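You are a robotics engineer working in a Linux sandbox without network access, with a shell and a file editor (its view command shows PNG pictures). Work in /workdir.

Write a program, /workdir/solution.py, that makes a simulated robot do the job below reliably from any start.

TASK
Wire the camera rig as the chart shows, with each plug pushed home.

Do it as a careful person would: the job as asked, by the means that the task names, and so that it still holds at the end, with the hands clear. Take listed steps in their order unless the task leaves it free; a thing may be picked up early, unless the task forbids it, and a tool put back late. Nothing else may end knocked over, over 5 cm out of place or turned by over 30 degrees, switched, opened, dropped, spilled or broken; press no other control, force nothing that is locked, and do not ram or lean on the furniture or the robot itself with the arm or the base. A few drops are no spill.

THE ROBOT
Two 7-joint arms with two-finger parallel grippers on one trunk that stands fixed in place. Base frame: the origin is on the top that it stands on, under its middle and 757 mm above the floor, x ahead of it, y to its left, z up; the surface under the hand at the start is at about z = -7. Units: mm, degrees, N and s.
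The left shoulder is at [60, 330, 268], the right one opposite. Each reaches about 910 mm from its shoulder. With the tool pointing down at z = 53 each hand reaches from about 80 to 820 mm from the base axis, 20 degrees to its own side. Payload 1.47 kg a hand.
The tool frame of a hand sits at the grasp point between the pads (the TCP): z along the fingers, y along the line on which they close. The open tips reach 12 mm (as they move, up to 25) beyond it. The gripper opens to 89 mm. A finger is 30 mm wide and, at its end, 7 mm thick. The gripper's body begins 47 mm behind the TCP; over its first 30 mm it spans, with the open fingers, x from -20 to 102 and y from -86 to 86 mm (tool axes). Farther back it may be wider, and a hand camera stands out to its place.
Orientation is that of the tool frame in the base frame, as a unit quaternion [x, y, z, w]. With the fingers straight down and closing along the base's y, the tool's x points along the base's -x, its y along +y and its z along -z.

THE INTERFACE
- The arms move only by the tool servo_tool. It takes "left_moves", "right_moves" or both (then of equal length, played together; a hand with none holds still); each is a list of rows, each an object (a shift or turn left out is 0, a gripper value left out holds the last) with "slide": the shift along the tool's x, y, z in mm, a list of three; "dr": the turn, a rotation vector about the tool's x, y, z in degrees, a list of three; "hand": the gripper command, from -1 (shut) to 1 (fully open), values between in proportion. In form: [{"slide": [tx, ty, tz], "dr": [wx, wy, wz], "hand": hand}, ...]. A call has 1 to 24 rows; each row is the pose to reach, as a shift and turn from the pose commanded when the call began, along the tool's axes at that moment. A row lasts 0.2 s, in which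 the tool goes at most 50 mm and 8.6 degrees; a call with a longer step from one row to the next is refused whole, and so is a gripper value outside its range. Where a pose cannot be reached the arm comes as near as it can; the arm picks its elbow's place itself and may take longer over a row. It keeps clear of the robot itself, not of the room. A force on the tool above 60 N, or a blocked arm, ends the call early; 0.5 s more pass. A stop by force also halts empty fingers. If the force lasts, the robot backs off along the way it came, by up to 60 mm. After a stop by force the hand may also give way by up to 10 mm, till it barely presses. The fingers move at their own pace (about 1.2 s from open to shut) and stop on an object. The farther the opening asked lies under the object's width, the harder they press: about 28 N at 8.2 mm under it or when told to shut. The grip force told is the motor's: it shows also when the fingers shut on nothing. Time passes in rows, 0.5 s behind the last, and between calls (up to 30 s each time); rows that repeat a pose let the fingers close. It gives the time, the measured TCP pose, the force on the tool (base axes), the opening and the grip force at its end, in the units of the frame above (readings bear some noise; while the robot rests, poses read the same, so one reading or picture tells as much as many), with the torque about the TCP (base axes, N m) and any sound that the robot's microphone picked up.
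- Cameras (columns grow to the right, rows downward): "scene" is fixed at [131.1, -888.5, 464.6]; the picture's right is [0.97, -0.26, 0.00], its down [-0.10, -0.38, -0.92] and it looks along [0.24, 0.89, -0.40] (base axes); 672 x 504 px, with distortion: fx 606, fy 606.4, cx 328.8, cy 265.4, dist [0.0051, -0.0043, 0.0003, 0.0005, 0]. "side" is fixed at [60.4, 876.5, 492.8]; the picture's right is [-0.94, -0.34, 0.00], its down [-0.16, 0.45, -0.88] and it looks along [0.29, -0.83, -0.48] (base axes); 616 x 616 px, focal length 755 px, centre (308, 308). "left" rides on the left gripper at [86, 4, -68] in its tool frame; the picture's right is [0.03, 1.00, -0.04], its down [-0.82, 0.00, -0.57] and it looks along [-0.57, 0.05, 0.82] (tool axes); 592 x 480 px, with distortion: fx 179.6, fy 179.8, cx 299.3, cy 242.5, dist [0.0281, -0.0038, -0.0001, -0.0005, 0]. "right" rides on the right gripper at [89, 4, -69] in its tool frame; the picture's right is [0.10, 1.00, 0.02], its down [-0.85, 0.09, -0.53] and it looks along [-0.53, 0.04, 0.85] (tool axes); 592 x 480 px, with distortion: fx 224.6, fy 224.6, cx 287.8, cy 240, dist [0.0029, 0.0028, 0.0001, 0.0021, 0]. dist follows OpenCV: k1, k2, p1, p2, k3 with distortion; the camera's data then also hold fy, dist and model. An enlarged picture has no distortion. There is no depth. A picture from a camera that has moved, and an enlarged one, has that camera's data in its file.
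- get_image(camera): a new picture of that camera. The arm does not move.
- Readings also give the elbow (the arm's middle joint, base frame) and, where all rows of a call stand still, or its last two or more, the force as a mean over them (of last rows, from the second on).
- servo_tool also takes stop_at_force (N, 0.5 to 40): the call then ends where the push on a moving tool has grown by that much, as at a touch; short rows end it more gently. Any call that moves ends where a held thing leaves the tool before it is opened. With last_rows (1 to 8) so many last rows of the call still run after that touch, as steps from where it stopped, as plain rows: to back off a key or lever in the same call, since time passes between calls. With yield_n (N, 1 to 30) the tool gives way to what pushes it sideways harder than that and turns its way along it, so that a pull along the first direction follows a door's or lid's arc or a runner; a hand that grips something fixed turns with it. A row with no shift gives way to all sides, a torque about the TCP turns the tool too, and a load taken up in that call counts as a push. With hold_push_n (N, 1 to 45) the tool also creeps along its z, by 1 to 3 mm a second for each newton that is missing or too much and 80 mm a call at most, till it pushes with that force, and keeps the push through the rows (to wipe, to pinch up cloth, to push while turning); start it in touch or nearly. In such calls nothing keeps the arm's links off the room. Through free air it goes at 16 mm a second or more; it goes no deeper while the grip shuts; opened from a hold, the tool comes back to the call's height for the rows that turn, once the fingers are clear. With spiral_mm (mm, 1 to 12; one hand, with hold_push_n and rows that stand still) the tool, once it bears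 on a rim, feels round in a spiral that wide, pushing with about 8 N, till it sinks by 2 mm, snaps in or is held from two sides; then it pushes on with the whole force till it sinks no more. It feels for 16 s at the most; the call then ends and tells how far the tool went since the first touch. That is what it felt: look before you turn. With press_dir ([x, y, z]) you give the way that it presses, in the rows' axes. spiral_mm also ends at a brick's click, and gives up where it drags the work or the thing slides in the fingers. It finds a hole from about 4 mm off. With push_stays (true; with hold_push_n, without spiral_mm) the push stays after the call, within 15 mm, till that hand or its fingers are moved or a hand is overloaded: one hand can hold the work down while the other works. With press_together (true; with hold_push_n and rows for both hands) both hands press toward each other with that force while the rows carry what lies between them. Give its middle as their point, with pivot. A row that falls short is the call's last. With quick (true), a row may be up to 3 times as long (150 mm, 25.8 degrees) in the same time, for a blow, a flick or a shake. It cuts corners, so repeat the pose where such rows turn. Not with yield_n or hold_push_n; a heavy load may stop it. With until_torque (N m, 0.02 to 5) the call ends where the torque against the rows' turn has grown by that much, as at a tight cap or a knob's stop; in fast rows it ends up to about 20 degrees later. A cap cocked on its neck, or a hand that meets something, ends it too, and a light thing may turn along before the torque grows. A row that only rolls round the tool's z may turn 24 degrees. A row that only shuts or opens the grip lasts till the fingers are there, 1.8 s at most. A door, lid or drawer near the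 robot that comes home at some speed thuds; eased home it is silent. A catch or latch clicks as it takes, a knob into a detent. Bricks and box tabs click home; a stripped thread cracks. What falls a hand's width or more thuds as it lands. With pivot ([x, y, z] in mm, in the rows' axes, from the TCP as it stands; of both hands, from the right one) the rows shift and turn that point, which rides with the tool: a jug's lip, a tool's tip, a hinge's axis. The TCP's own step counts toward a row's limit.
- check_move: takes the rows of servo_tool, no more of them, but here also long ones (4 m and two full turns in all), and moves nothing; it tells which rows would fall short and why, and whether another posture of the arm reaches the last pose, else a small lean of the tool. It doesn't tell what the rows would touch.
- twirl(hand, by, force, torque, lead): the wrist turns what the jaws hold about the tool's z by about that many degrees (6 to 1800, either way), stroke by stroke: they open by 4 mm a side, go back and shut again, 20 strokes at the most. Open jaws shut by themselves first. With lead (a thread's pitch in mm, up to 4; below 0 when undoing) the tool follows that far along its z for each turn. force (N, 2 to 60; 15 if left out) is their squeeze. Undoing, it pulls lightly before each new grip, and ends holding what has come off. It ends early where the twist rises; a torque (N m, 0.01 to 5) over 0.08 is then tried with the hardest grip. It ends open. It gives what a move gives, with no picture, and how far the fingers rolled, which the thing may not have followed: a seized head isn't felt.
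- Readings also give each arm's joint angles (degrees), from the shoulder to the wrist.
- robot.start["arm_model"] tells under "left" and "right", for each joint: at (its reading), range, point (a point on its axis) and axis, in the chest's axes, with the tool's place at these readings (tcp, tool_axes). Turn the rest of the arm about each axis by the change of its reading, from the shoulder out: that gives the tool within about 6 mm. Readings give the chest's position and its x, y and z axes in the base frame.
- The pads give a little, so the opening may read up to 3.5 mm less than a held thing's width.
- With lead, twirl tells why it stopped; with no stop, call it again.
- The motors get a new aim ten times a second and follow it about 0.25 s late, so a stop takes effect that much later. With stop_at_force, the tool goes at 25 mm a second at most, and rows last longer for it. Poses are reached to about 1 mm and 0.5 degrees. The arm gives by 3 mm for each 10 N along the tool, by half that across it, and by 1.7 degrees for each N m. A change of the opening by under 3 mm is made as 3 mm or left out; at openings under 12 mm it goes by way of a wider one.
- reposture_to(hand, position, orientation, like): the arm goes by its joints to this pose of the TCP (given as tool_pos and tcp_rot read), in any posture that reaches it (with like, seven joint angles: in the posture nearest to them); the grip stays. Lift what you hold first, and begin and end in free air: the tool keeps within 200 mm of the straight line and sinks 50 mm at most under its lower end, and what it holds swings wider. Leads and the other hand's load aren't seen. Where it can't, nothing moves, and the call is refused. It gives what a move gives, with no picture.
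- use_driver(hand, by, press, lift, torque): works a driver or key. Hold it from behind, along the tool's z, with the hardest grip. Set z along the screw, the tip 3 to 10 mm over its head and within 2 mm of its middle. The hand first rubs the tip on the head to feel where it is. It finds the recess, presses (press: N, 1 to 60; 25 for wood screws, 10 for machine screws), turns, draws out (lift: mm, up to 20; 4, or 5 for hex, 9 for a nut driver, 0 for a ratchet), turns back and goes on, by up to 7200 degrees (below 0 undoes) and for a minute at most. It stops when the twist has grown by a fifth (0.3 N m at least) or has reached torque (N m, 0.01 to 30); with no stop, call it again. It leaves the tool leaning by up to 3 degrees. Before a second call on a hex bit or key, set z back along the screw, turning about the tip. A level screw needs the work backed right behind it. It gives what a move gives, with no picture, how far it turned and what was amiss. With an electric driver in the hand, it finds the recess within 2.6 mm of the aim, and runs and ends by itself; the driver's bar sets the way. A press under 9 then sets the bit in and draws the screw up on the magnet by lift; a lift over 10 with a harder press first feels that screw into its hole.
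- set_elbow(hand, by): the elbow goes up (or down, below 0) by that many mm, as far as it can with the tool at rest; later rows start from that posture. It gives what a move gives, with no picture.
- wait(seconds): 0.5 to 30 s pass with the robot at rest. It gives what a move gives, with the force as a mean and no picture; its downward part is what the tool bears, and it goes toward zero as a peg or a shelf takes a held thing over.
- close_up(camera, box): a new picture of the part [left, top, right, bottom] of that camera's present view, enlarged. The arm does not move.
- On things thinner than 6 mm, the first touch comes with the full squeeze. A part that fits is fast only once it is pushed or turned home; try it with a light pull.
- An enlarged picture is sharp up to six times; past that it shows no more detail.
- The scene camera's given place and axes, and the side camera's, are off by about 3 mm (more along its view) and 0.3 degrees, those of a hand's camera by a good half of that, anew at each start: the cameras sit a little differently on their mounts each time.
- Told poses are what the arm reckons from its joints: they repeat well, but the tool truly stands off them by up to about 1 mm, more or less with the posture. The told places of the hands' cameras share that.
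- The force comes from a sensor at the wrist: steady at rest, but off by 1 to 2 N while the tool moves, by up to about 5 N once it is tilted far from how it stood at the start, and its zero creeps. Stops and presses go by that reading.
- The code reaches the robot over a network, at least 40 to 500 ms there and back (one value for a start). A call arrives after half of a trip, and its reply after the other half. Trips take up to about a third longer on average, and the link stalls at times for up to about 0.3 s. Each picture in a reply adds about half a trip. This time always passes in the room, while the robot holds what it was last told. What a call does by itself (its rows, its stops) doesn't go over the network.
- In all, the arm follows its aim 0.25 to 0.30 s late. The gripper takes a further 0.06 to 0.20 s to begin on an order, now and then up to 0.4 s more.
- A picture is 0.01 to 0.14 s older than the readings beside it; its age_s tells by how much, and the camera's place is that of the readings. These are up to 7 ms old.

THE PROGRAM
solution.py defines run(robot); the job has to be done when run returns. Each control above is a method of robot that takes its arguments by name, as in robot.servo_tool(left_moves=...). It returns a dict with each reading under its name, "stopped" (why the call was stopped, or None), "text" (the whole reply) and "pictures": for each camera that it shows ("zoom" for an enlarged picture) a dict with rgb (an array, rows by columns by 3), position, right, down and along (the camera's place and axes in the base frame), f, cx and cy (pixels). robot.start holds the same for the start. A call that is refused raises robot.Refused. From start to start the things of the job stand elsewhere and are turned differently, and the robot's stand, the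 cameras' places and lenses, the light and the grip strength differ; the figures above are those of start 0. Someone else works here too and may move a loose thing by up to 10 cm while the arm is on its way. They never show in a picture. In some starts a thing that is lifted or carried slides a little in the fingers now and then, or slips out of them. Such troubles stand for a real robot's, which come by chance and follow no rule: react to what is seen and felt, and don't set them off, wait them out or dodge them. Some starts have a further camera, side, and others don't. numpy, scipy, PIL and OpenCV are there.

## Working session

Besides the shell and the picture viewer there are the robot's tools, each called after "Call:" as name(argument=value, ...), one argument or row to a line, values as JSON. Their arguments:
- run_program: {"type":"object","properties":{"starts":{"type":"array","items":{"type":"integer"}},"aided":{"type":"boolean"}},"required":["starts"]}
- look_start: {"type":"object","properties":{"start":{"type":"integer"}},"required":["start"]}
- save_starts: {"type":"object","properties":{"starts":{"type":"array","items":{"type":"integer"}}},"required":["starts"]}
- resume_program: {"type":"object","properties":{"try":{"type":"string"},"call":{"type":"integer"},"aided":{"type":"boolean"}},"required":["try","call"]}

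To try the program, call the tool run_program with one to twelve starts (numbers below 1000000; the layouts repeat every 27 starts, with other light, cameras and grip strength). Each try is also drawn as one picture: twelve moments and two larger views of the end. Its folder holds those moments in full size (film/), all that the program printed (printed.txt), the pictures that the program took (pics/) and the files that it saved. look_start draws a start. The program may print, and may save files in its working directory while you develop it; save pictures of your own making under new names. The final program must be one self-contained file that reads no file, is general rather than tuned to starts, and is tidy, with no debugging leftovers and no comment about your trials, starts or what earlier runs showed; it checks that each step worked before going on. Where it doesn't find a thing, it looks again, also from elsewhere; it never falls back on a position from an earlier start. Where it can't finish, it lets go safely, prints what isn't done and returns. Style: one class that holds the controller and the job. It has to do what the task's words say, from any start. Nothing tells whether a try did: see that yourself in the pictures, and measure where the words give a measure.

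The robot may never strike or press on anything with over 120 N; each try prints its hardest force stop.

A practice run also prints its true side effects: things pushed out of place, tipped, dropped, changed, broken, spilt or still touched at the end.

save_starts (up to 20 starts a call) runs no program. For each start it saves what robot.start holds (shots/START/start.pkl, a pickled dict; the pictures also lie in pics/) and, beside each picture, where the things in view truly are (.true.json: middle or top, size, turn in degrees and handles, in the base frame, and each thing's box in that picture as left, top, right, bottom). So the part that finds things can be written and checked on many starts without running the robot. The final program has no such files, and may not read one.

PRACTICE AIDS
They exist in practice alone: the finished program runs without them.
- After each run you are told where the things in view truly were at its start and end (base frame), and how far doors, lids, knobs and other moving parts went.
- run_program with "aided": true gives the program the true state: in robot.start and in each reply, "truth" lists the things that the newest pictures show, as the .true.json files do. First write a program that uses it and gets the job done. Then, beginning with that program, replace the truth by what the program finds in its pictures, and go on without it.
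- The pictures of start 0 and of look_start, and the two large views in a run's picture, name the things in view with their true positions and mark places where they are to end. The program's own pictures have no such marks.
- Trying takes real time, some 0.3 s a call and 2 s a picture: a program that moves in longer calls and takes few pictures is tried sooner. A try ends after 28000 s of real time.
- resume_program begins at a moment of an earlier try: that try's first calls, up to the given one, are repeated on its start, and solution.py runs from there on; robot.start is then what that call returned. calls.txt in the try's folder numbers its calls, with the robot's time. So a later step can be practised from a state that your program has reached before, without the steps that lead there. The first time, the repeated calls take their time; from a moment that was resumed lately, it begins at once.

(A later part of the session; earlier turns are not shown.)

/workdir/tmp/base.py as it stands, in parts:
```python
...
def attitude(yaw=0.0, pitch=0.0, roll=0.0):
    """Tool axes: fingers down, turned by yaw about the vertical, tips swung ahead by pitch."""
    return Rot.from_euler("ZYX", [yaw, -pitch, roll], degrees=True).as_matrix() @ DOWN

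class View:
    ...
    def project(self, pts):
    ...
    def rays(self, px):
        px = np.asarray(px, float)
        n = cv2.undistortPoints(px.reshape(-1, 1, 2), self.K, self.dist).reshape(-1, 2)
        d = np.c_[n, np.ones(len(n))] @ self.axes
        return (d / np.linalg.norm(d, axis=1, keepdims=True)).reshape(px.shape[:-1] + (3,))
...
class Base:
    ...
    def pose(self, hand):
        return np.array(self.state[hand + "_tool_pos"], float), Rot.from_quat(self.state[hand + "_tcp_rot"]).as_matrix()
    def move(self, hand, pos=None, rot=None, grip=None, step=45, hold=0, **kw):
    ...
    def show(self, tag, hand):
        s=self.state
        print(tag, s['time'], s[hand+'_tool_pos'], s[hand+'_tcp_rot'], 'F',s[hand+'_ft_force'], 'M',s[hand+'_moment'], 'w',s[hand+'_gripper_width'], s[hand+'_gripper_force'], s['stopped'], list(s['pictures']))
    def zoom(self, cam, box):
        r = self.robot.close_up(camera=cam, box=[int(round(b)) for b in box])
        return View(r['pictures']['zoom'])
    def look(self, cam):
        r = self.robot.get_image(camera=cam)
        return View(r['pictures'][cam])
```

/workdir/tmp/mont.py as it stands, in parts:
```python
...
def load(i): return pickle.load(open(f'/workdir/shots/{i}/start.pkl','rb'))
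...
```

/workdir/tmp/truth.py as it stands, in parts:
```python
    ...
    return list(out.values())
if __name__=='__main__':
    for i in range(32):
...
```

```bash
cd /workdir; ls runs/003_start0 runs/003_start0/pics | grep -v json | tr '\n' ' '; cut -c1-700 runs/003_start0/printed.txt; head -8 runs/003_start0/calls.txt | cut -c1-200
```

```text
runs/003_start0: calls.txt film film.png pics printed.txt solution.py  runs/003_start0/pics: 000_left.png 000_right.png 000_scene.png 000_side.png 005_right.png 006_zoom.png 007_zoom.png 008_zoom.png 010_right.png 011_zoom.png 012_zoom.png 014_right.png 016_zoom.png 017_zoom.png 018_zoom.png 020_right.png 021_zoom.png 023_left.png 024_zoom.png 025_zoom.png 026_zoom.png 029_left.png 030_zoom.png 032_left.png 033_zoom.png dict_keys(['stopped', 'text', 'time', 'left_tool_pos', 'left_tcp_rot', 'left_ft_force', 'left_moment', 'left_gripper_width', 'left_gripper_force', 'left_joint angles', 'left_elbow', 'right_tool_pos', 'right_tcp_rot', 'right_ft_force', 'right_moment', 'right_gripper_width', 'right_gripper_force', 'right_joint angles', 'right_elbow', 'chest position', 'chest axes', 'truth', 'pictures', 'arm_model']) ['Refused', 'start']
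['red lead', 'red plug', 'red plug', 'blue lead', 'blue plug', 'blue plug', 'black lead', 'black plug', 'black plug', 'green lead', 'green plug', 'green plug', 'white lead', 'white plug', 'white plug', 'yellow lead']
l 2.1 [331.3, 399.6, 300.7] [-0.001, 1.0, 0.0, 0.0] F [0.0, -0.2, -0.1] M [0.02, -0.01, 0.0] w 88.8 0.0 None []
time: 2.1
left_tool_pos: [331.3, 399.6, 300.7]
left_tcp_rot: [-0.001, 1.0, 0.0, 0.0]
left_ft_force: [0.0, -0.2, -0.1]
left_moment: [0.02, -0.01, 0.0]
left_gripper_width: 88.8
left_gripper_force: 0.0
left_joint angles: [34.1, -49.9, -32.3, 137.6, -24.2, 87.7, -167.0]
left_elbow: [-85.9, 462.8, 491.0]
right_tool_pos: [532.8, -88.9, 366.1]
right_tcp_rot: [-0.001, 1.0, 0.001, -0.001]
right_ft_force: [-0.2, -0.1, 0.1]
right_moment: [0.02, -0.03, 0.01]
right_gripper_width: 88.8
right_gripper_force: 0.0
right_joint angles: [10.0, 12.2, 20.1, 79.9, -4.0, 88.6, -150.4]
right_elbow: [165.2, -293.1, 544.0]
left joints allow a turn about the tool's z of: [70.0, -360.0]
chest position: [0.1, 0.1, 267.9]
chest axes: [[1.0, 0.0, 0.0], [0.0, 1.0, 0.0], [0.0, 0.0, 1.0]]
r 3.6 [399.5, -80.5, 299.6] [-0.001, 1.0, 0.001, 0.0] F [-0.5, 0.3, 0.1] M [-0.05, -0.06, 0.01] w 88.8 0.1 None []
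r 5.5 [340.0, 45.8, 90.5] [-0.04, 0.999, -0.001, 0.0] F [0.2, -0.1, 0.4] M [0.02, 0.02, 0.01] w 88.8 0.1 None []
r 7.6 [380.1, -80.7, 59.6] [-0.039, 0.999, 0.001, 0.0] F [0.5, 0.1, -0.4] M [-0.03, 0.06, 0.0] w 88.8 0.1 None []
dict_keys(['stopped', 'text', '4.02 times; it has an f, cx and cy of its own', 'truth', 'pictures']) 4.02 times; it has an f, cx and cy of its own {'position': array([291.3, -82. , 128.6]), 'right': array([-0.1733,  0.9848, -0.0143]), 'down': array([0.8369, 0.1549, 0.525 ]), 'along': array([ 0.5192,  0.0791, -0.851 ]), 'f': 903.1, 'cx': 364.0, 'cy': 418.1, 'age_s': 0.049} (483, 592, 3)
dict_keys(['stopped', 'text', '4.02 times; it has an f, cx and cy of its own', 'truth', 'pictures']) 4.02 times; it has an f, cx and cy of its own {'position': array([291.2, -81.7, 128.6]), 'right': array([-0.1735,  0.9847, -0.0145]), 'down': array([0.8369, 0.1552, 0.525 ]), 'along': array([ 0.5192,  0.079 , -0.851 ]), 'f': 902.6, 'cx': 556.8, 'cy': 293.5, 'age_s': 0.041} (483, 592, 3)
r 10.4 [389.7, -248.9, 69.9] [-0.039, 0.999, 0.0, 0.0] F [-0.1, 0.0, 0.1] M [0.0, -0.01, 0.01] w 88.8 0.1 None []
r 12.3 [399.4, -299.7, 59.7] [-0.039, 0.999, -0.001, 0.0] F [-0.3, 0.1, 0.2] M [-0.01, -0.04, 0.0] w 88.8 0.1 None []
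[{'name': 'red lead', 'centre': [125.0, 148.0, -4.0], 'corners': [[55.0, 130.0, -5.0], [96.0, 80.0, -5.0], [232.0, 198.0, -1.0], [165.0, 215.0, -1.0]], 'top_z': -1.0}, {'name': 'red plug', 'centre': [198.0, 219.0, -1.0], 'size': [13.0, 13.0, 71.0], 'yaw': -83.0, 'tilt': 90, 'foot_top_z': [-7.0, 6.0]}, {'name': 'red plug', 'centre': [258.0, 219.0, -1.0], 'size': [13.0, 13.0, 71.0], 'yaw': -51.0, 'tilt': 90, 'foot_top_z': [-7.0, 6.0]}, {'name': 'blue lead', 'centre': [234.0, 322.0, -4.0], 'corners': [[168.0, 281.0, -5.0], [233.0, 256.0, -5.0], [325.0, 398.0, -1.0], [241.0, 409.0, -1.0]], 'top_z': -1.0}, {'name': 'blue plug', 'centre': [257.0, 426.0, -1.0], 'size': [18.0, 12.0, 51.0], 'yaw': -4
l 14.5 [343.8, 335.6, 69.8] [-0.037, 0.999, 0.0, -0.004] F [0.1, -0.2, 0.1] M [0.03, 0.0, 0.0] w 88.8 0.1 None []
l 16.8 [280.3, 234.4, 59.1] [-0.338, 0.941, 0.0, 0.003] F [-0.1, -0.5, -0.2] M [0.08, -0.01, 0.0] w 88.8 0.0 None []
l 19.4 [305.0, 100.4, 60.5] [-0.404, 0.915, -0.002, -0.001] F [-0.2, -0.2, 0.0] M [0.03, -0.02, -0.01] w 88.8 0.2 None []
1 2.1 s servo_tool
2 3.6 s servo_tool
3 5.5 s servo_tool
4 5.5 s get_image
5 5.7 s close_up
6 5.9 s close_up
7 6.0 s close_up
8 7.6 s servo_tool
```

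```bash
cd /workdir && cat > tmp/sheet.py <<'E'
import sys,cv2,numpy as np,os
def sheet(out,files,cols=3,w=592,h=None):
    ims=[]
    for f in files:
        im=cv2.imread(f) if isinstance(f,str) else f
        hh=h or int(w*0.82)
        s=min(w/im.shape[1],hh/im.shape[0]); im=cv2.resize(im,(min(w,int(im.shape[1]*s)),min(hh,int(im.shape[0]*s))),interpolation=cv2.INTER_AREA if s<1 else cv2.INTER_CUBIC)
        c=np.zeros((hh,w,3),np.uint8); c[:im.shape[0],:im.shape[1]]=im
        if isinstance(f,str): cv2.putText(c,os.path.basename(f)[:-4],(3,16),0,0.55,(0,255,255),1)
        ims.append(c)
    while len(ims)%cols: ims.append(ims[0]*0)
    cv2.imwrite(out,np.vstack([np.hstack(ims[k:k+cols]) for k in range(0,len(ims),cols)]))
if __name__=='__main__':
    sheet(sys.argv[1],sys.argv[4:],int(sys.argv[2]),int(sys.argv[3]))
E
cd runs/003_start0/pics; python3 /workdir/tmp/sheet.py /workdir/tmp/a.png 3 592 005_right.png 006_zoom.png 007_zoom.png 008_zoom.png 010_right.png 011_zoom.png 012_zoom.png 014_right.png 016_zoom.png;  python3 /workdir/tmp/sheet.py /workdir/tmp/b.png 3 592 017_zoom.png 018_zoom.png 021_zoom.png 023_left.png 024_zoom.png 025_zoom.png 026_zoom.png 030_zoom.png 033_zoom.png; cat 005_right.json 006_zoom.json 007_zoom.json 024_zoom.json 033_zoom.json; python3 -c "
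import cv2,glob
print([(f,cv2.imread(f).shape) for f in sorted(glob.glob('*zoom.png'))])"
```

```text
{"position": [250.8, 44.2, 159.1], "right": [-0.1764, 0.9842, -0.0163], "down": [0.8366, 0.1587, 0.5244], "along": [0.5186, 0.0789, -0.8514], "f": 224.6, "cx": 287.8, "cy": 240.0, "fy": 224.6, "dist": [0.0029, 0.0028, 0.0001, 0.0021, 0], "model": "radial", "age_s": 0.027}{"position": [251.0, 44.2, 159.3], "right": [-0.1762, 0.9843, -0.0152], "down": [0.8361, 0.1578, 0.5254], "along": [0.5195, 0.0799, -0.8508], "f": 443.6, "cx": 357.6, "cy": 69.6, "age_s": 0.053}{"position": [251.0, 44.0, 159.3], "right": [-0.1759, 0.9843, -0.0149], "down": [0.8361, 0.1574, 0.5254], "along": [0.5195, 0.08, -0.8507], "f": 884.7, "cx": 713.4, "cy": -101.3, "age_s": 0.055}{"position": [257.7, 333.9, 138.9], "right": [-0.1031, 0.994, 0.0359], "down": [0.8247, 0.0652, 0.5619], "along": [0.5562, 0.0875, -0.8265], "f": 1094.7, "cx": 1009.0, "cy": -140.1, "age_s": 0.055}{"position": [243.6, 39.9, 129.5], "right": [-0.7588, 0.6503, 0.0371], "down": [0.5532, 0.6134, 0.5637], "along": [0.3438, 0.4482, -0.8252], "f": 871.4, "cx": 350.4, "cy": 373.6, "age_s": 0.033}[('006_zoom.png', (483, 592, 3)), ('007_zoom.png', (483, 592, 3)), ('008_zoom.png', (483, 592, 3)), ('011_zoom.png', (483, 592, 3)), ('012_zoom.png', (483, 592, 3)), ('016_zoom.png', (483, 592, 3)), ('017_zoom.png', (483, 592, 3)), ('018_zoom.png', (483, 592, 3)), ('021_zoom.png', (483, 592, 3)), ('024_zoom.png', (483, 592, 3)), ('025_zoom.png', (483, 592, 3)), ('026_zoom.png', (483, 592, 3)), ('030_zoom.png', (483, 592, 3)), ('033_zoom.png', (483, 592, 3))]
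```

View /workdir/tmp/a.png

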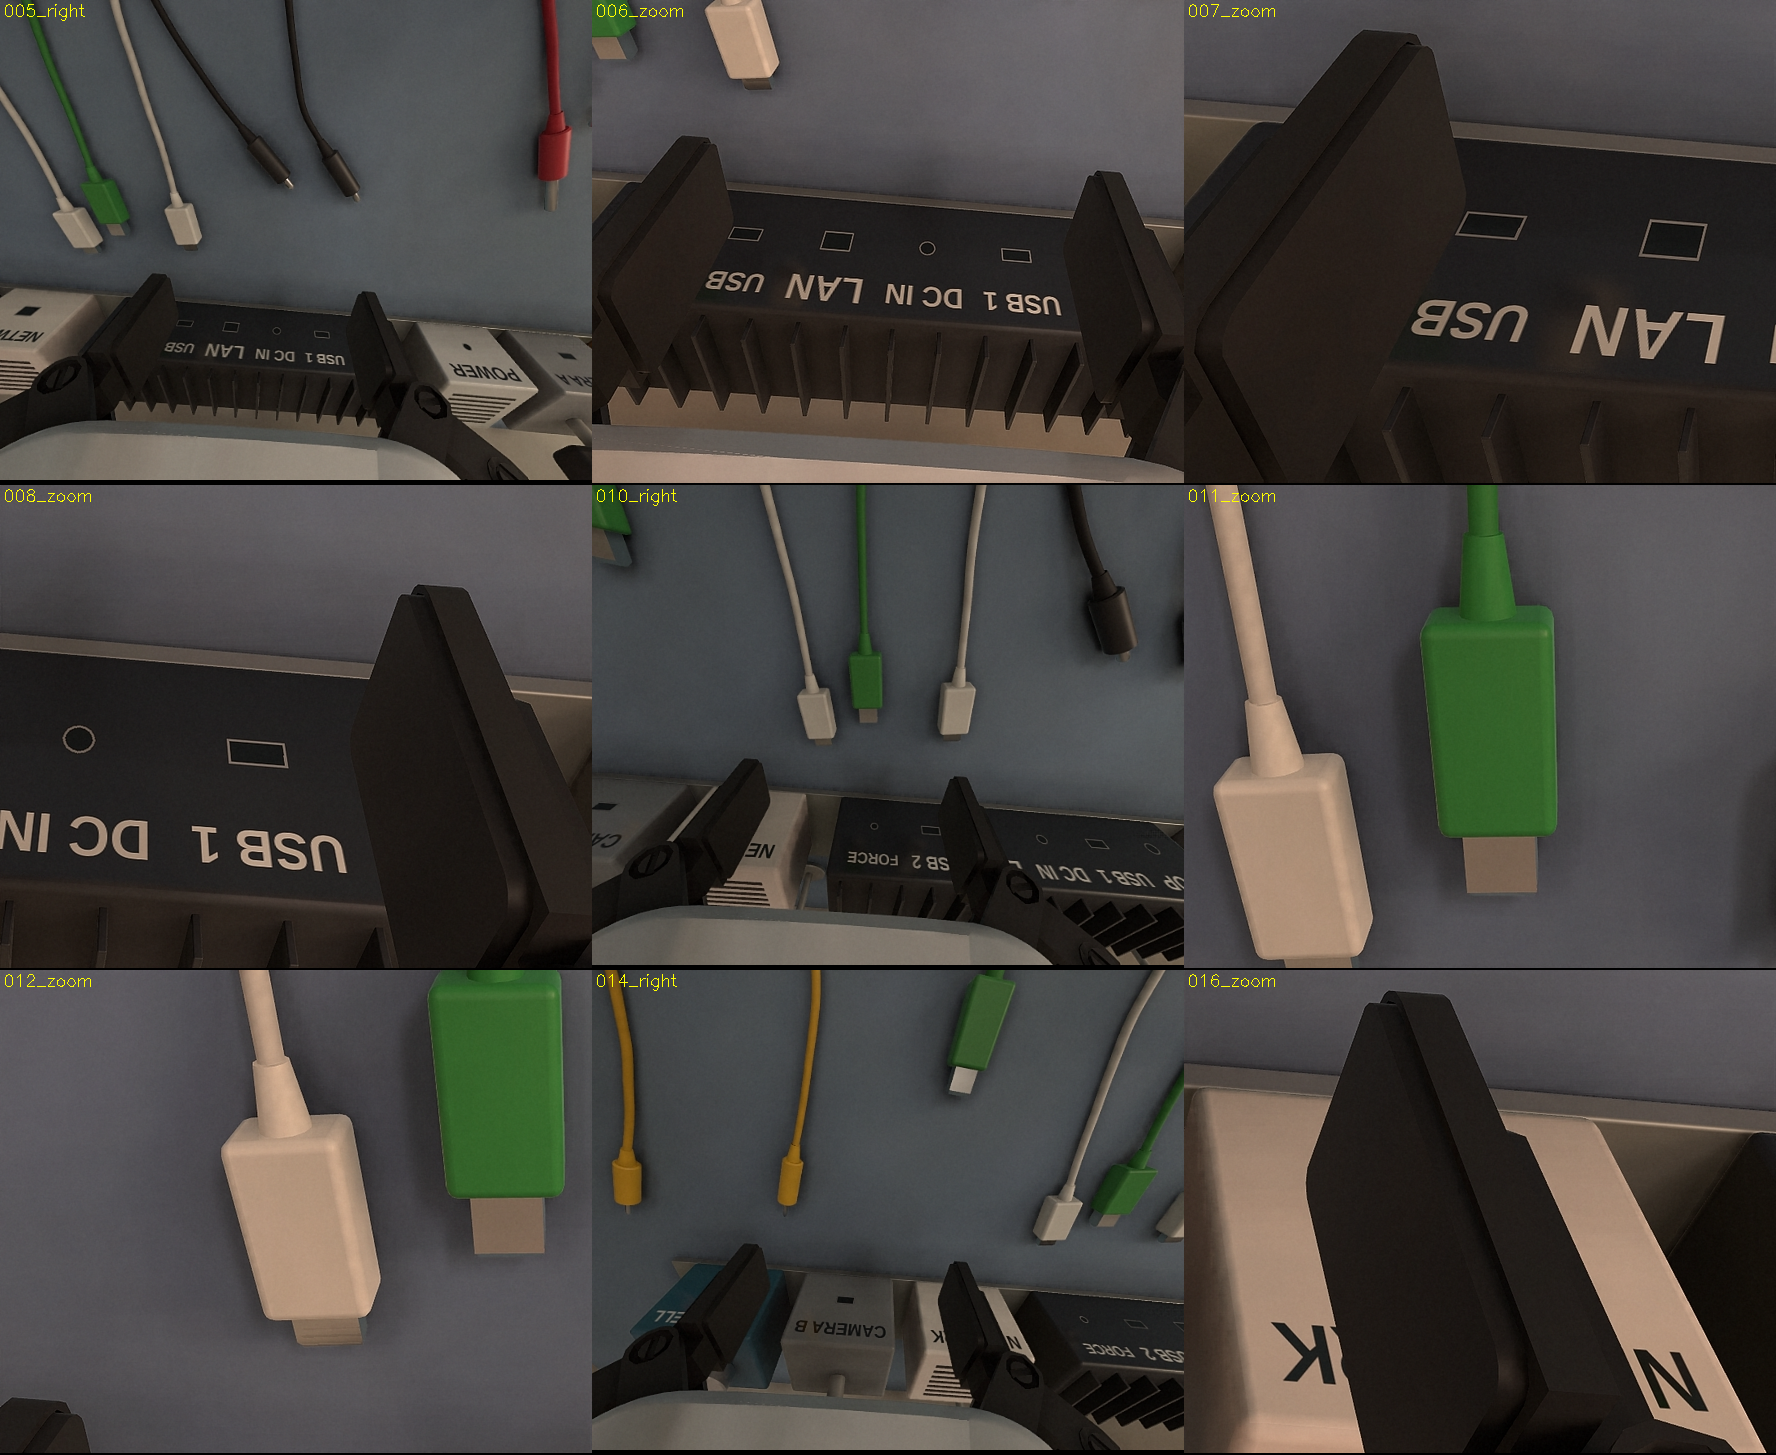

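View /workdir/tmp/b.png

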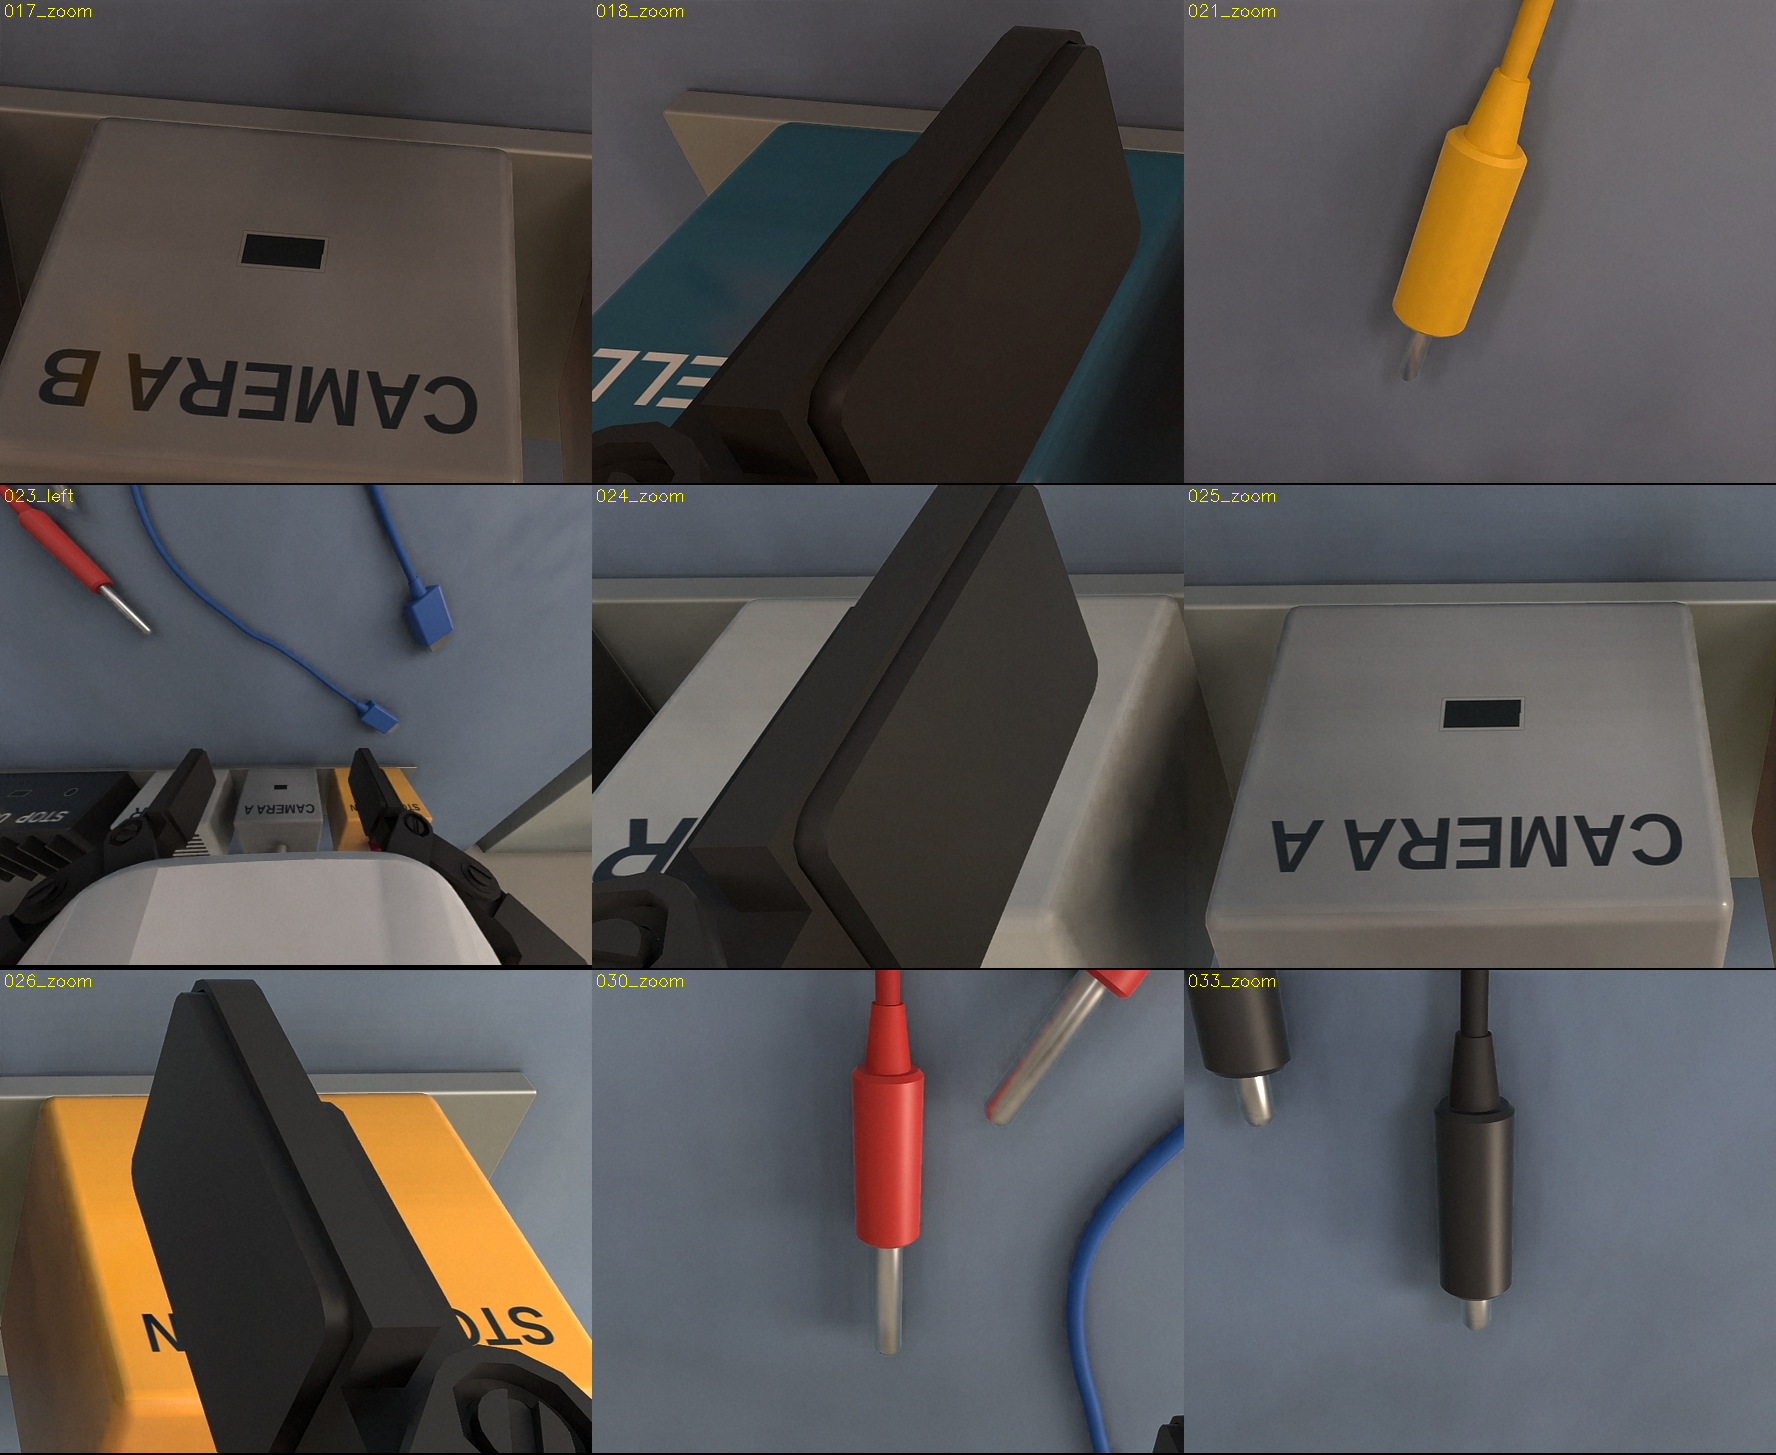

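```bash
cd /workdir && cat > tmp/io_.py <<'E'
import json,cv2,numpy as np,glob,os
def loadpic(f):
    d=json.load(open(f[:-4]+'.json')); d['rgb']=cv2.imread(f)[:,:,::-1].copy(); return d
E
cat > tmp/t1.py <<'E'
import sys; sys.path.insert(0,'/workdir/tmp')
from base import *; from io_ import *
P='/workdir/runs/003_start0/pics/'
V={os.path.basename(f)[:3]+os.path.basename(f)[4]:View(loadpic(f)) for f in glob.glob(P+'*.png')}
def tri(obs):
    A=np.zeros((3,3));b=np.zeros(3)
    for k,px in obs:
        d=V[k].rays(np.array(px,float)); M=np.eye(3)-np.outer(d,d); A+=M; b+=M@V[k].pos
    return np.linalg.solve(A,b)
print(tri([('006z',(746-592,233.5)),('010r',(930.5-592,830-485)),('014r',(543,1323-970))]))
print(tri([('006z',(927-592,247.5)),('010r',(1041.5-592,839-485))]))
print(tri([('006z',(1016-592,255)),('010r',(1097-592,843.5-485))]))
print(tri([('017z',(283.5,251)),('010r',(604-592,806-485))]))
print(tri([('025z',(1482-1184,713.5-485)),('005r',(567,356))]))
yaw=np.radians(4.9); o=np.array([430.5,43,0.]); ey=np.array([-np.sin(yaw),np.cos(yaw),0]); ex=np.array([np.cos(yaw),np.sin(yaw),0])
rows=[]
for k in ('005r','006z','010r','014r','017z','023l','025z','026z','000s'):
    u,z=np.meshgrid(np.arange(480,-480,-0.5),np.arange(70,-15,-0.5))
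    pts=o+u[...,None]*ey+z[...,None]*np.array([0,0,1])
    m=V[k].project(pts).astype(np.float32)
    im=cv2.remap(V[k].rgb,m[...,0],m[...,1],cv2.INTER_LINEAR)
    for t in range(-450,451,50): cv2.line(im,(int((480-t)*2),160),(int((480-t)*2),170),(255,255,0)); 
    for t in range(0,70,10): cv2.line(im,(955,int((70-t)*2)),(965,int((70-t)*2)),(255,255,0)); 
    rows.append(im)
cv2.imwrite('/workdir/tmp/a.png',np.vstack(rows[:6])[:,:,::-1])
E
python3 tmp/t1.py
```

```text
[436.58764965 -19.83909087  26.85579011]
[429.59358924  63.41618736  27.45278398]
[425.89332596 105.02847527  27.97386382]
[ 454.98112668 -251.64378884   26.44591874]
[405.47785508 334.8799694   27.66006636]
```

View /workdir/tmp/a.png

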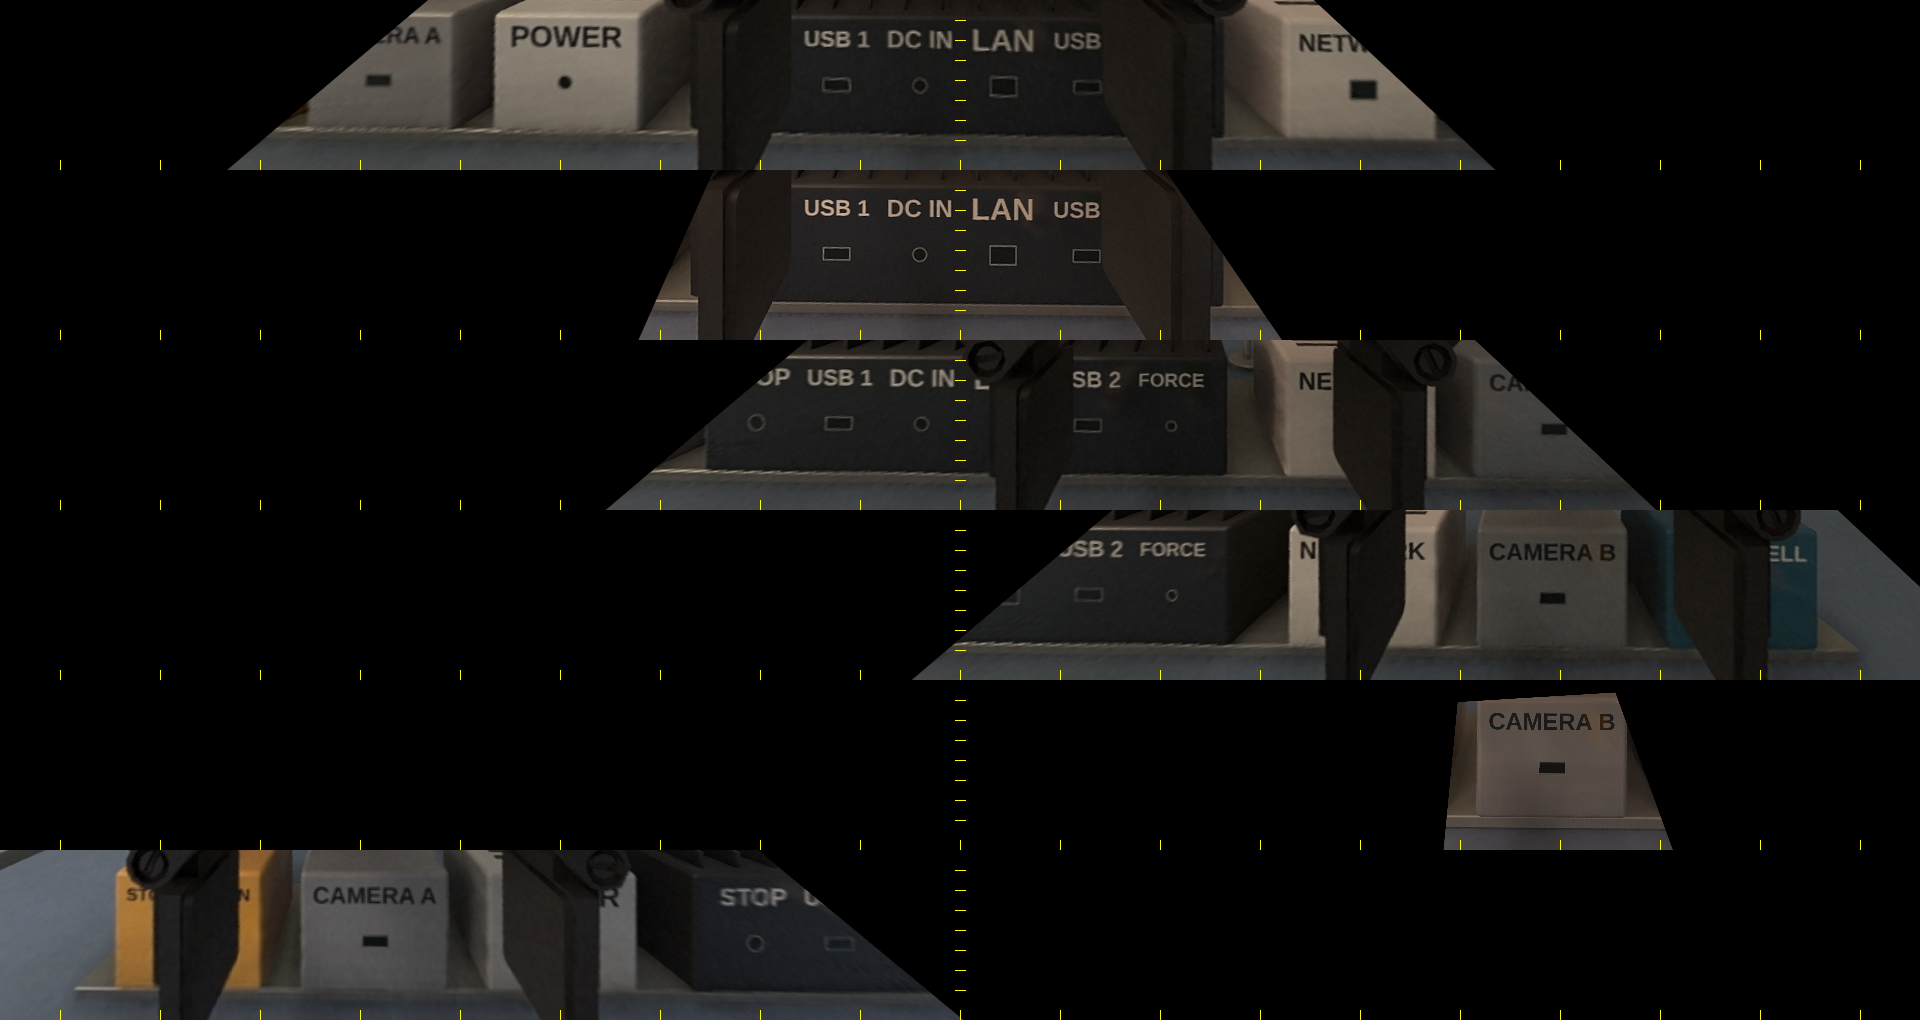

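```bash
cd /workdir && cat >> tmp/base.py <<'E'

def sample(view, pts, free=None):
    m = view.project(pts).astype(np.float32)
    h, w = view.rgb.shape[:2]
    ok = (m[..., 0] > 1) & (m[..., 0] < w - 2) & (m[..., 1] > 1) & (m[..., 1] < h - 2)
    if free is not None:
        p, R = free
        d = (pts - view.pos) @ R
        c = (view.pos - p) @ R
        ok &= d[..., 0] * (22 - c[2]) > (19 - c[0]) * d[..., 2]
    return cv2.remap(view.rgb.astype(np.float32), m[..., 0], m[..., 1], cv2.INTER_LINEAR), ok

def rough_rig(views):
    best = (-1e9,)
    res = 3.0
    for yaw in np.arange(-21, 21.1, 1.0):
        R = Rot.from_euler('z', yaw, degrees=True).as_matrix()
        a, b = np.meshgrid(np.arange(300, 700, res), np.arange(-600, 600, res), indexing='ij')
        pts = np.stack([a, b, 0 * a + 63], -1) @ R.T
        tot = np.zeros(a.shape, np.float32); cnt = tot.copy()
        for v, free in views:
            im, ok = sample(v, pts, free)
            if ok.sum() < 100: continue
            L = np.log(im.mean(-1) + 5); L -= np.median(L[ok])
            tot += L * ok; cnt += ok
        L = tot / np.maximum(cnt, 1)
        def box(da, db, ha, hb):
            f = cv2.blur(L, (int(2 * hb / res) | 1, int(2 * ha / res) | 1))
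            return np.roll(f, (-int(round(da / res)), -int(round(db / res))), (0, 1))
        s = 0.3*box(-35, 0, 10, 130) + 0.3*box(85, 0, 10, 130) - box(33, 0, 33, 128) + 0.3*(box(35, 200, 35, 37) + box(35, -200, 35, 37)) - 0.1*(box(85, 200, 10, 37)+box(85, -200, 10, 37))
        s[:15] = s[-35:] = -9; s[:, :90] = s[:, -90:] = -9
        k = np.unravel_index(np.argmax(s), s.shape)
        if s[k] > best[0]: best = (float(s[k]), pts[k], yaw)
    return best
E
cat > tmp/t2.py <<'E'
import sys,time; sys.path.insert(0,'/workdir/tmp')
from base import *; from io_ import *; from mont import load; from sheet import sheet
ims=[]
for i in range(27):
    d=load(i)
    views=[(View(d['pictures'][h]),(np.array(d[h+'_tool_pos']),Rot.from_quat(d[h+'_tcp_rot']).as_matrix())) for h in('left','right')]
    t=time.time(); s,o,yaw=rough_rig(views); print(i,round(s,2),o.round(),yaw,round(time.time()-t,1))
    R = Rot.from_euler('z', yaw, degrees=True).as_matrix()
    a,b=np.meshgrid(np.arange(120,-200,-2.),np.arange(470,-470,-2.),indexing='ij')
    pts=o+np.stack([a,b,0*a],-1)@R.T
    (i1,k1),(i2,k2)=[sample(v,pts,f) for v,f in views]
    im=np.where(((b>0)&k1|~k2)[...,None],i1*k1[...,None],i2).astype(np.uint8)[:,:,::-1].copy()
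    for u in(-388,-294,-200,200,294,388): cv2.rectangle(im,(235+(u-37)//2,25),(235+(u+37)//2,60),(0,255,255))
    ims.append(im)
sheet('/workdir/tmp/a.png',ims,4,470,160)
E
python3 tmp/t2.py
```

```text
0 1.24 [433.  44.  63.] 5.0 0.3
1 1.18 [486. -11.  63.] -8.0 0.3
2 1.09 [475.  10.  63.] -9.0 0.3
3 1.13 [455.   1.  63.] -14.0 0.3
4 1.11 [453. -79.  63.] -14.0 0.3
5 1.17 [491.  26.  63.] 3.0 0.3
6 1.09 [464. -62.  63.] 2.0 0.3
7 1.07 [467.  47.  63.] 1.0 0.3
8 1.02 [ 464. -138.   63.] -3.0 0.3
9 1.34 [485.  91.  63.] -1.0 0.3
10 1.29 [445.  88.  63.] -11.0 0.3
11 1.08 [510.  82.  63.] -16.0 0.3
12 1.15 [457.  95.  63.] -2.0 0.3
13 1.31 [414.  25.  63.] 6.0 0.3
14 1.26 [ 483. -155.   63.] -9.0 0.3
15 1.21 [486.   5.  63.] 2.0 0.3
16 1.37 [474. 110.  63.] 6.0 0.3
17 1.09 [486. -20.  63.] -2.0 0.3
18 1.01 [467. -33.  63.] 7.0 0.3
19 0.98 [518. 111.  63.] -13.0 0.3
20 1.29 [482.  56.  63.] 1.0 0.3
21 1.02 [483.  90.  63.] 0.0 0.3
22 1.19 [477.  55.  63.] 8.0 0.3
23 1.29 [456.  36.  63.] 0.0 0.3
24 1.36 [451.  36.  63.] -14.0 0.3
25 1.12 [473.  -7.  63.] -6.0 0.3
26 1.18 [501.  98.  63.] 4.0 0.3
```

View /workdir/tmp/a.png

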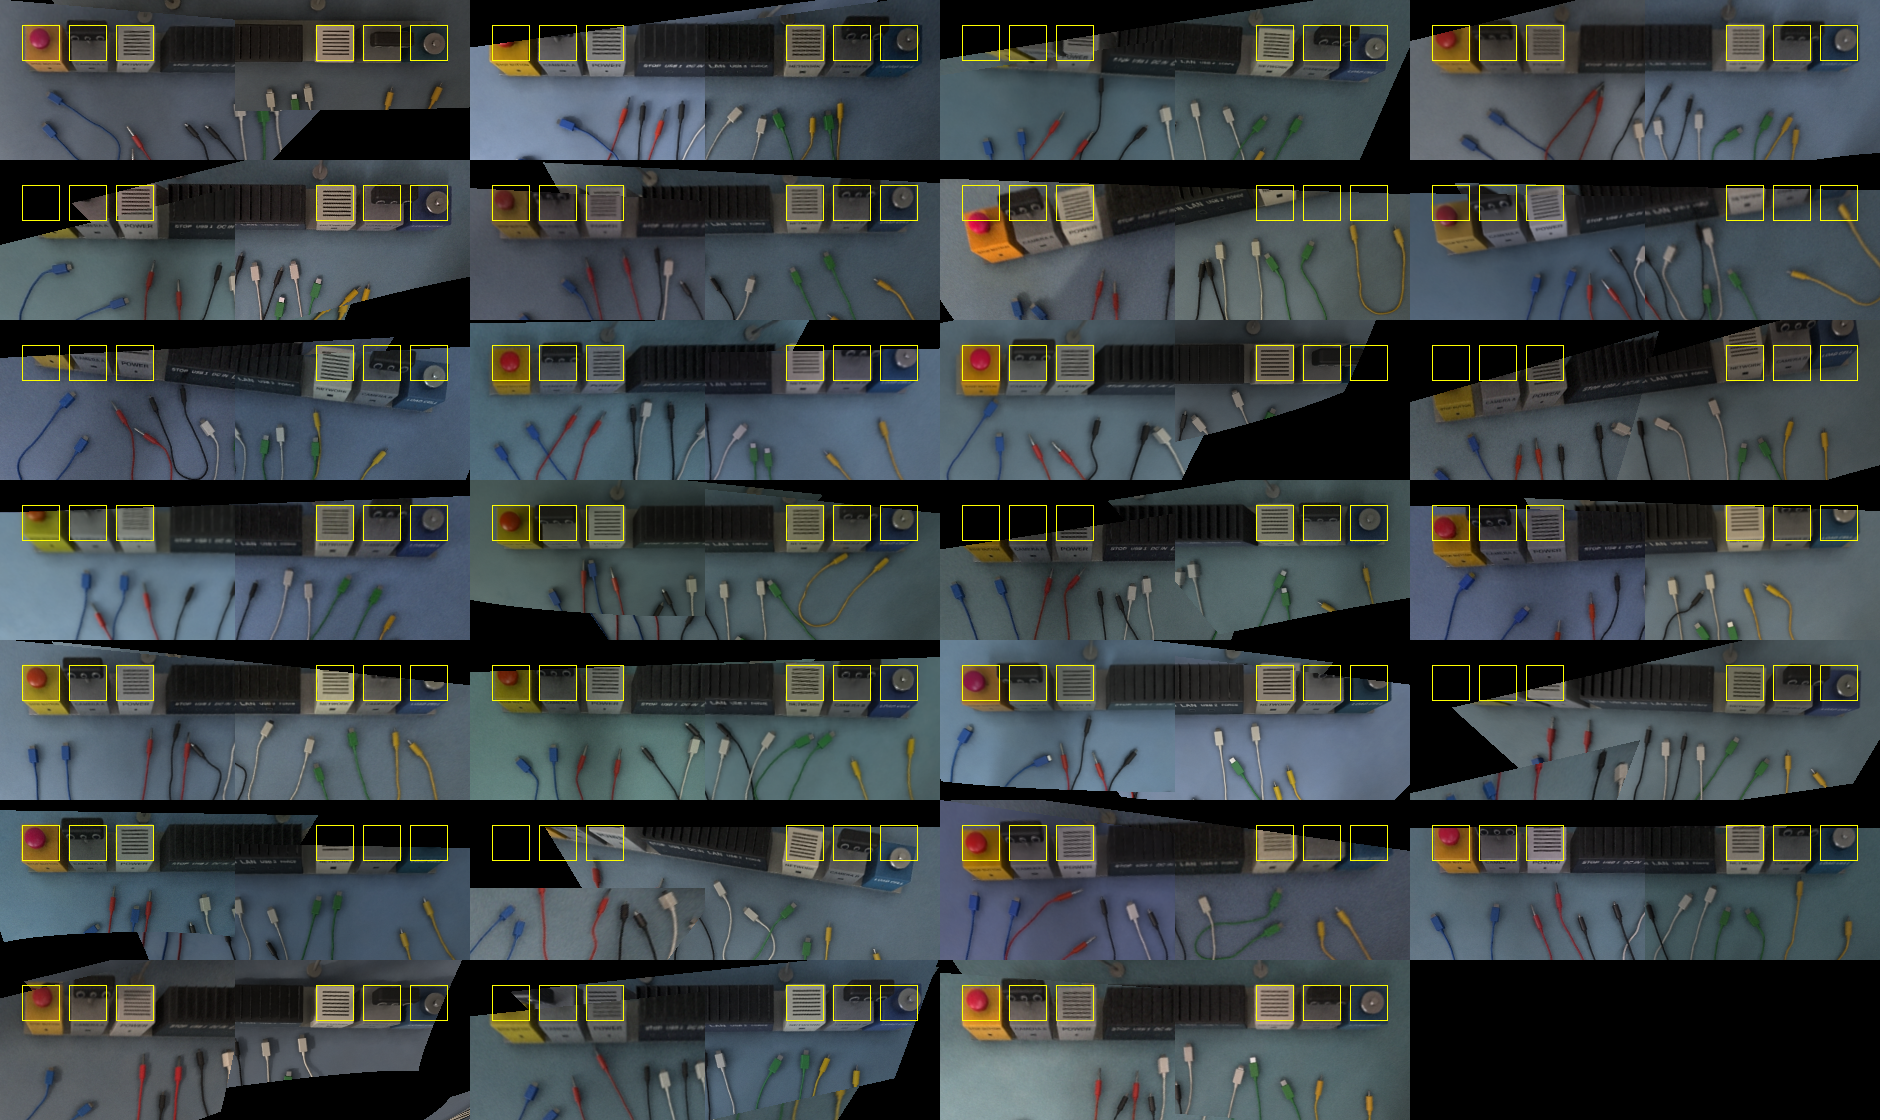

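```bash
cd /workdir && cat >> tmp/base.py <<'E'

def move_both(b, goals):
    plans={}; n=1
    for hand,(pos,rot) in goals.items():
        p,R=b.pose(hand); d=R.T@(np.array(pos,float)-p); w=Rot.from_matrix(R.T@rot).as_rotvec(degrees=True)
        plans[hand]=(d,w); n=int(max(n,np.ceil(np.linalg.norm(d)/45),np.ceil(np.linalg.norm(w)/8)))
    b.state=b.robot.servo_tool(**{h+'_moves':[{'slide':(d*k/n).tolist(),'dr':(w*k/n).tolist()} for k in range(1,n+1)] for h,(d,w) in plans.items()})

def cam_now(b,hand):
    import copy
    s=b.robot.start; v=View(s['pictures'][hand])
    if not hasattr(b,'mount'): b.mount={}
    p0,R0=np.array(s[hand+'_tool_pos']),Rot.from_quat(s[hand+'_tcp_rot']).as_matrix()
    p,R=b.pose(hand)
    v.pos=p+R@R0.T@(v.pos-p0); v.axes=v.axes@R0@R.T
    return v

def zoom_on(b,hand,pts):
    v=cam_now(b,hand); m=v.project(pts); lo=np.maximum(m.min(0),0); hi=np.minimum(m.max(0),[591,479])
    return b.zoom(hand,[lo[0],lo[1],hi[0],hi[1]])
E
(cat tmp/base.py; cat <<'E'

def run(robot):
    import time
    t0=time.time()
    b=Base(robot); D=[]
    def keep(tag,hand,v,**kw):
        D.append(dict(tag=tag,hand=hand,pose=b.pose(hand),width=b.state[hand+'_gripper_width'],view=dict(v.__dict__),**kw)); return v
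    move_both(b,{'left':([440,180,350],attitude(0,10)),'right':([440,-180,350],attitude(0,10))})
    views=[(keep('survey',h,b.look(h)),b.pose(h)) for h in('left','right')]
    s,o,yaw=rough_rig(views); o[2]=0
    print(s,o,yaw)
    R=Rot.from_euler('z',yaw,degrees=True).as_matrix()
    W=lambda p: o+np.array(p,float)@R.T
    move_both(b,{'left':(W([-130,240,300]),attitude(yaw,-20)),'right':(W([-130,-240,300]),attitude(yaw,-20))})
    for h in('left','right'): keep('over',h,b.look(h),rig=(o,yaw)); b.show('over',h)
    T=[t for t in robot.start['truth'] if 'plug' in t['name']]
    for h,sg in (('left',1),('right',-1)):
        oth='left' if h=='right' else 'right'
        move_both(b,{h:(W([-70,-sg*45,95]),attitude(yaw,20)),oth:(W([-130,-sg*380,300]),attitude(yaw,0))})
        keep('ctl',h,zoom_on(b,h,W([[0,u,z] for u in(-130,130) for z in(10,60)])))
        b.move(h,W([-70,sg*65,95]),attitude(yaw,20))
        keep('ctl',h,zoom_on(b,h,W([[0,u,z] for u in(-130,130) for z in(10,60)])))
        for u0 in (240,350):
            b.move(h,W([-70,sg*u0,95]),attitude(yaw,20))
            keep('dev',h,zoom_on(b,h,W([[0,sg*u,z] for u in(170,420) for z in(10,60)])))
        for t in T:
            c=t['name'].split()[0]
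            if (c in('red','blue','black'))!=(h=='left'): continue
            p=np.array(t['centre']); 
            b.move(h,p+R@[45,0,125],attitude(yaw,0))
            keep('plug',h,zoom_on(b,h,p+np.array([[a,c_,0] for a in(-60,60) for c_ in(-60,60)])@R.T),truth=t)
        b.move(h,W([-120,sg*350,150]),attitude(yaw,-15))
        keep('mid',h,b.look(h))
        p,Rt=b.pose(h)
        keep('fing',h,zoom_on(b,h,p+np.array([[x,y,z] for x in(-17,17) for y in(-56,56) for z in(-20,16)])@Rt.T))
    pickle.dump(dict(D=D,truth=robot.start['truth']),open('data.pkl','wb'))
    print('real',time.time()-t0)
E
) > solution.py
```

```text
(no output)
```

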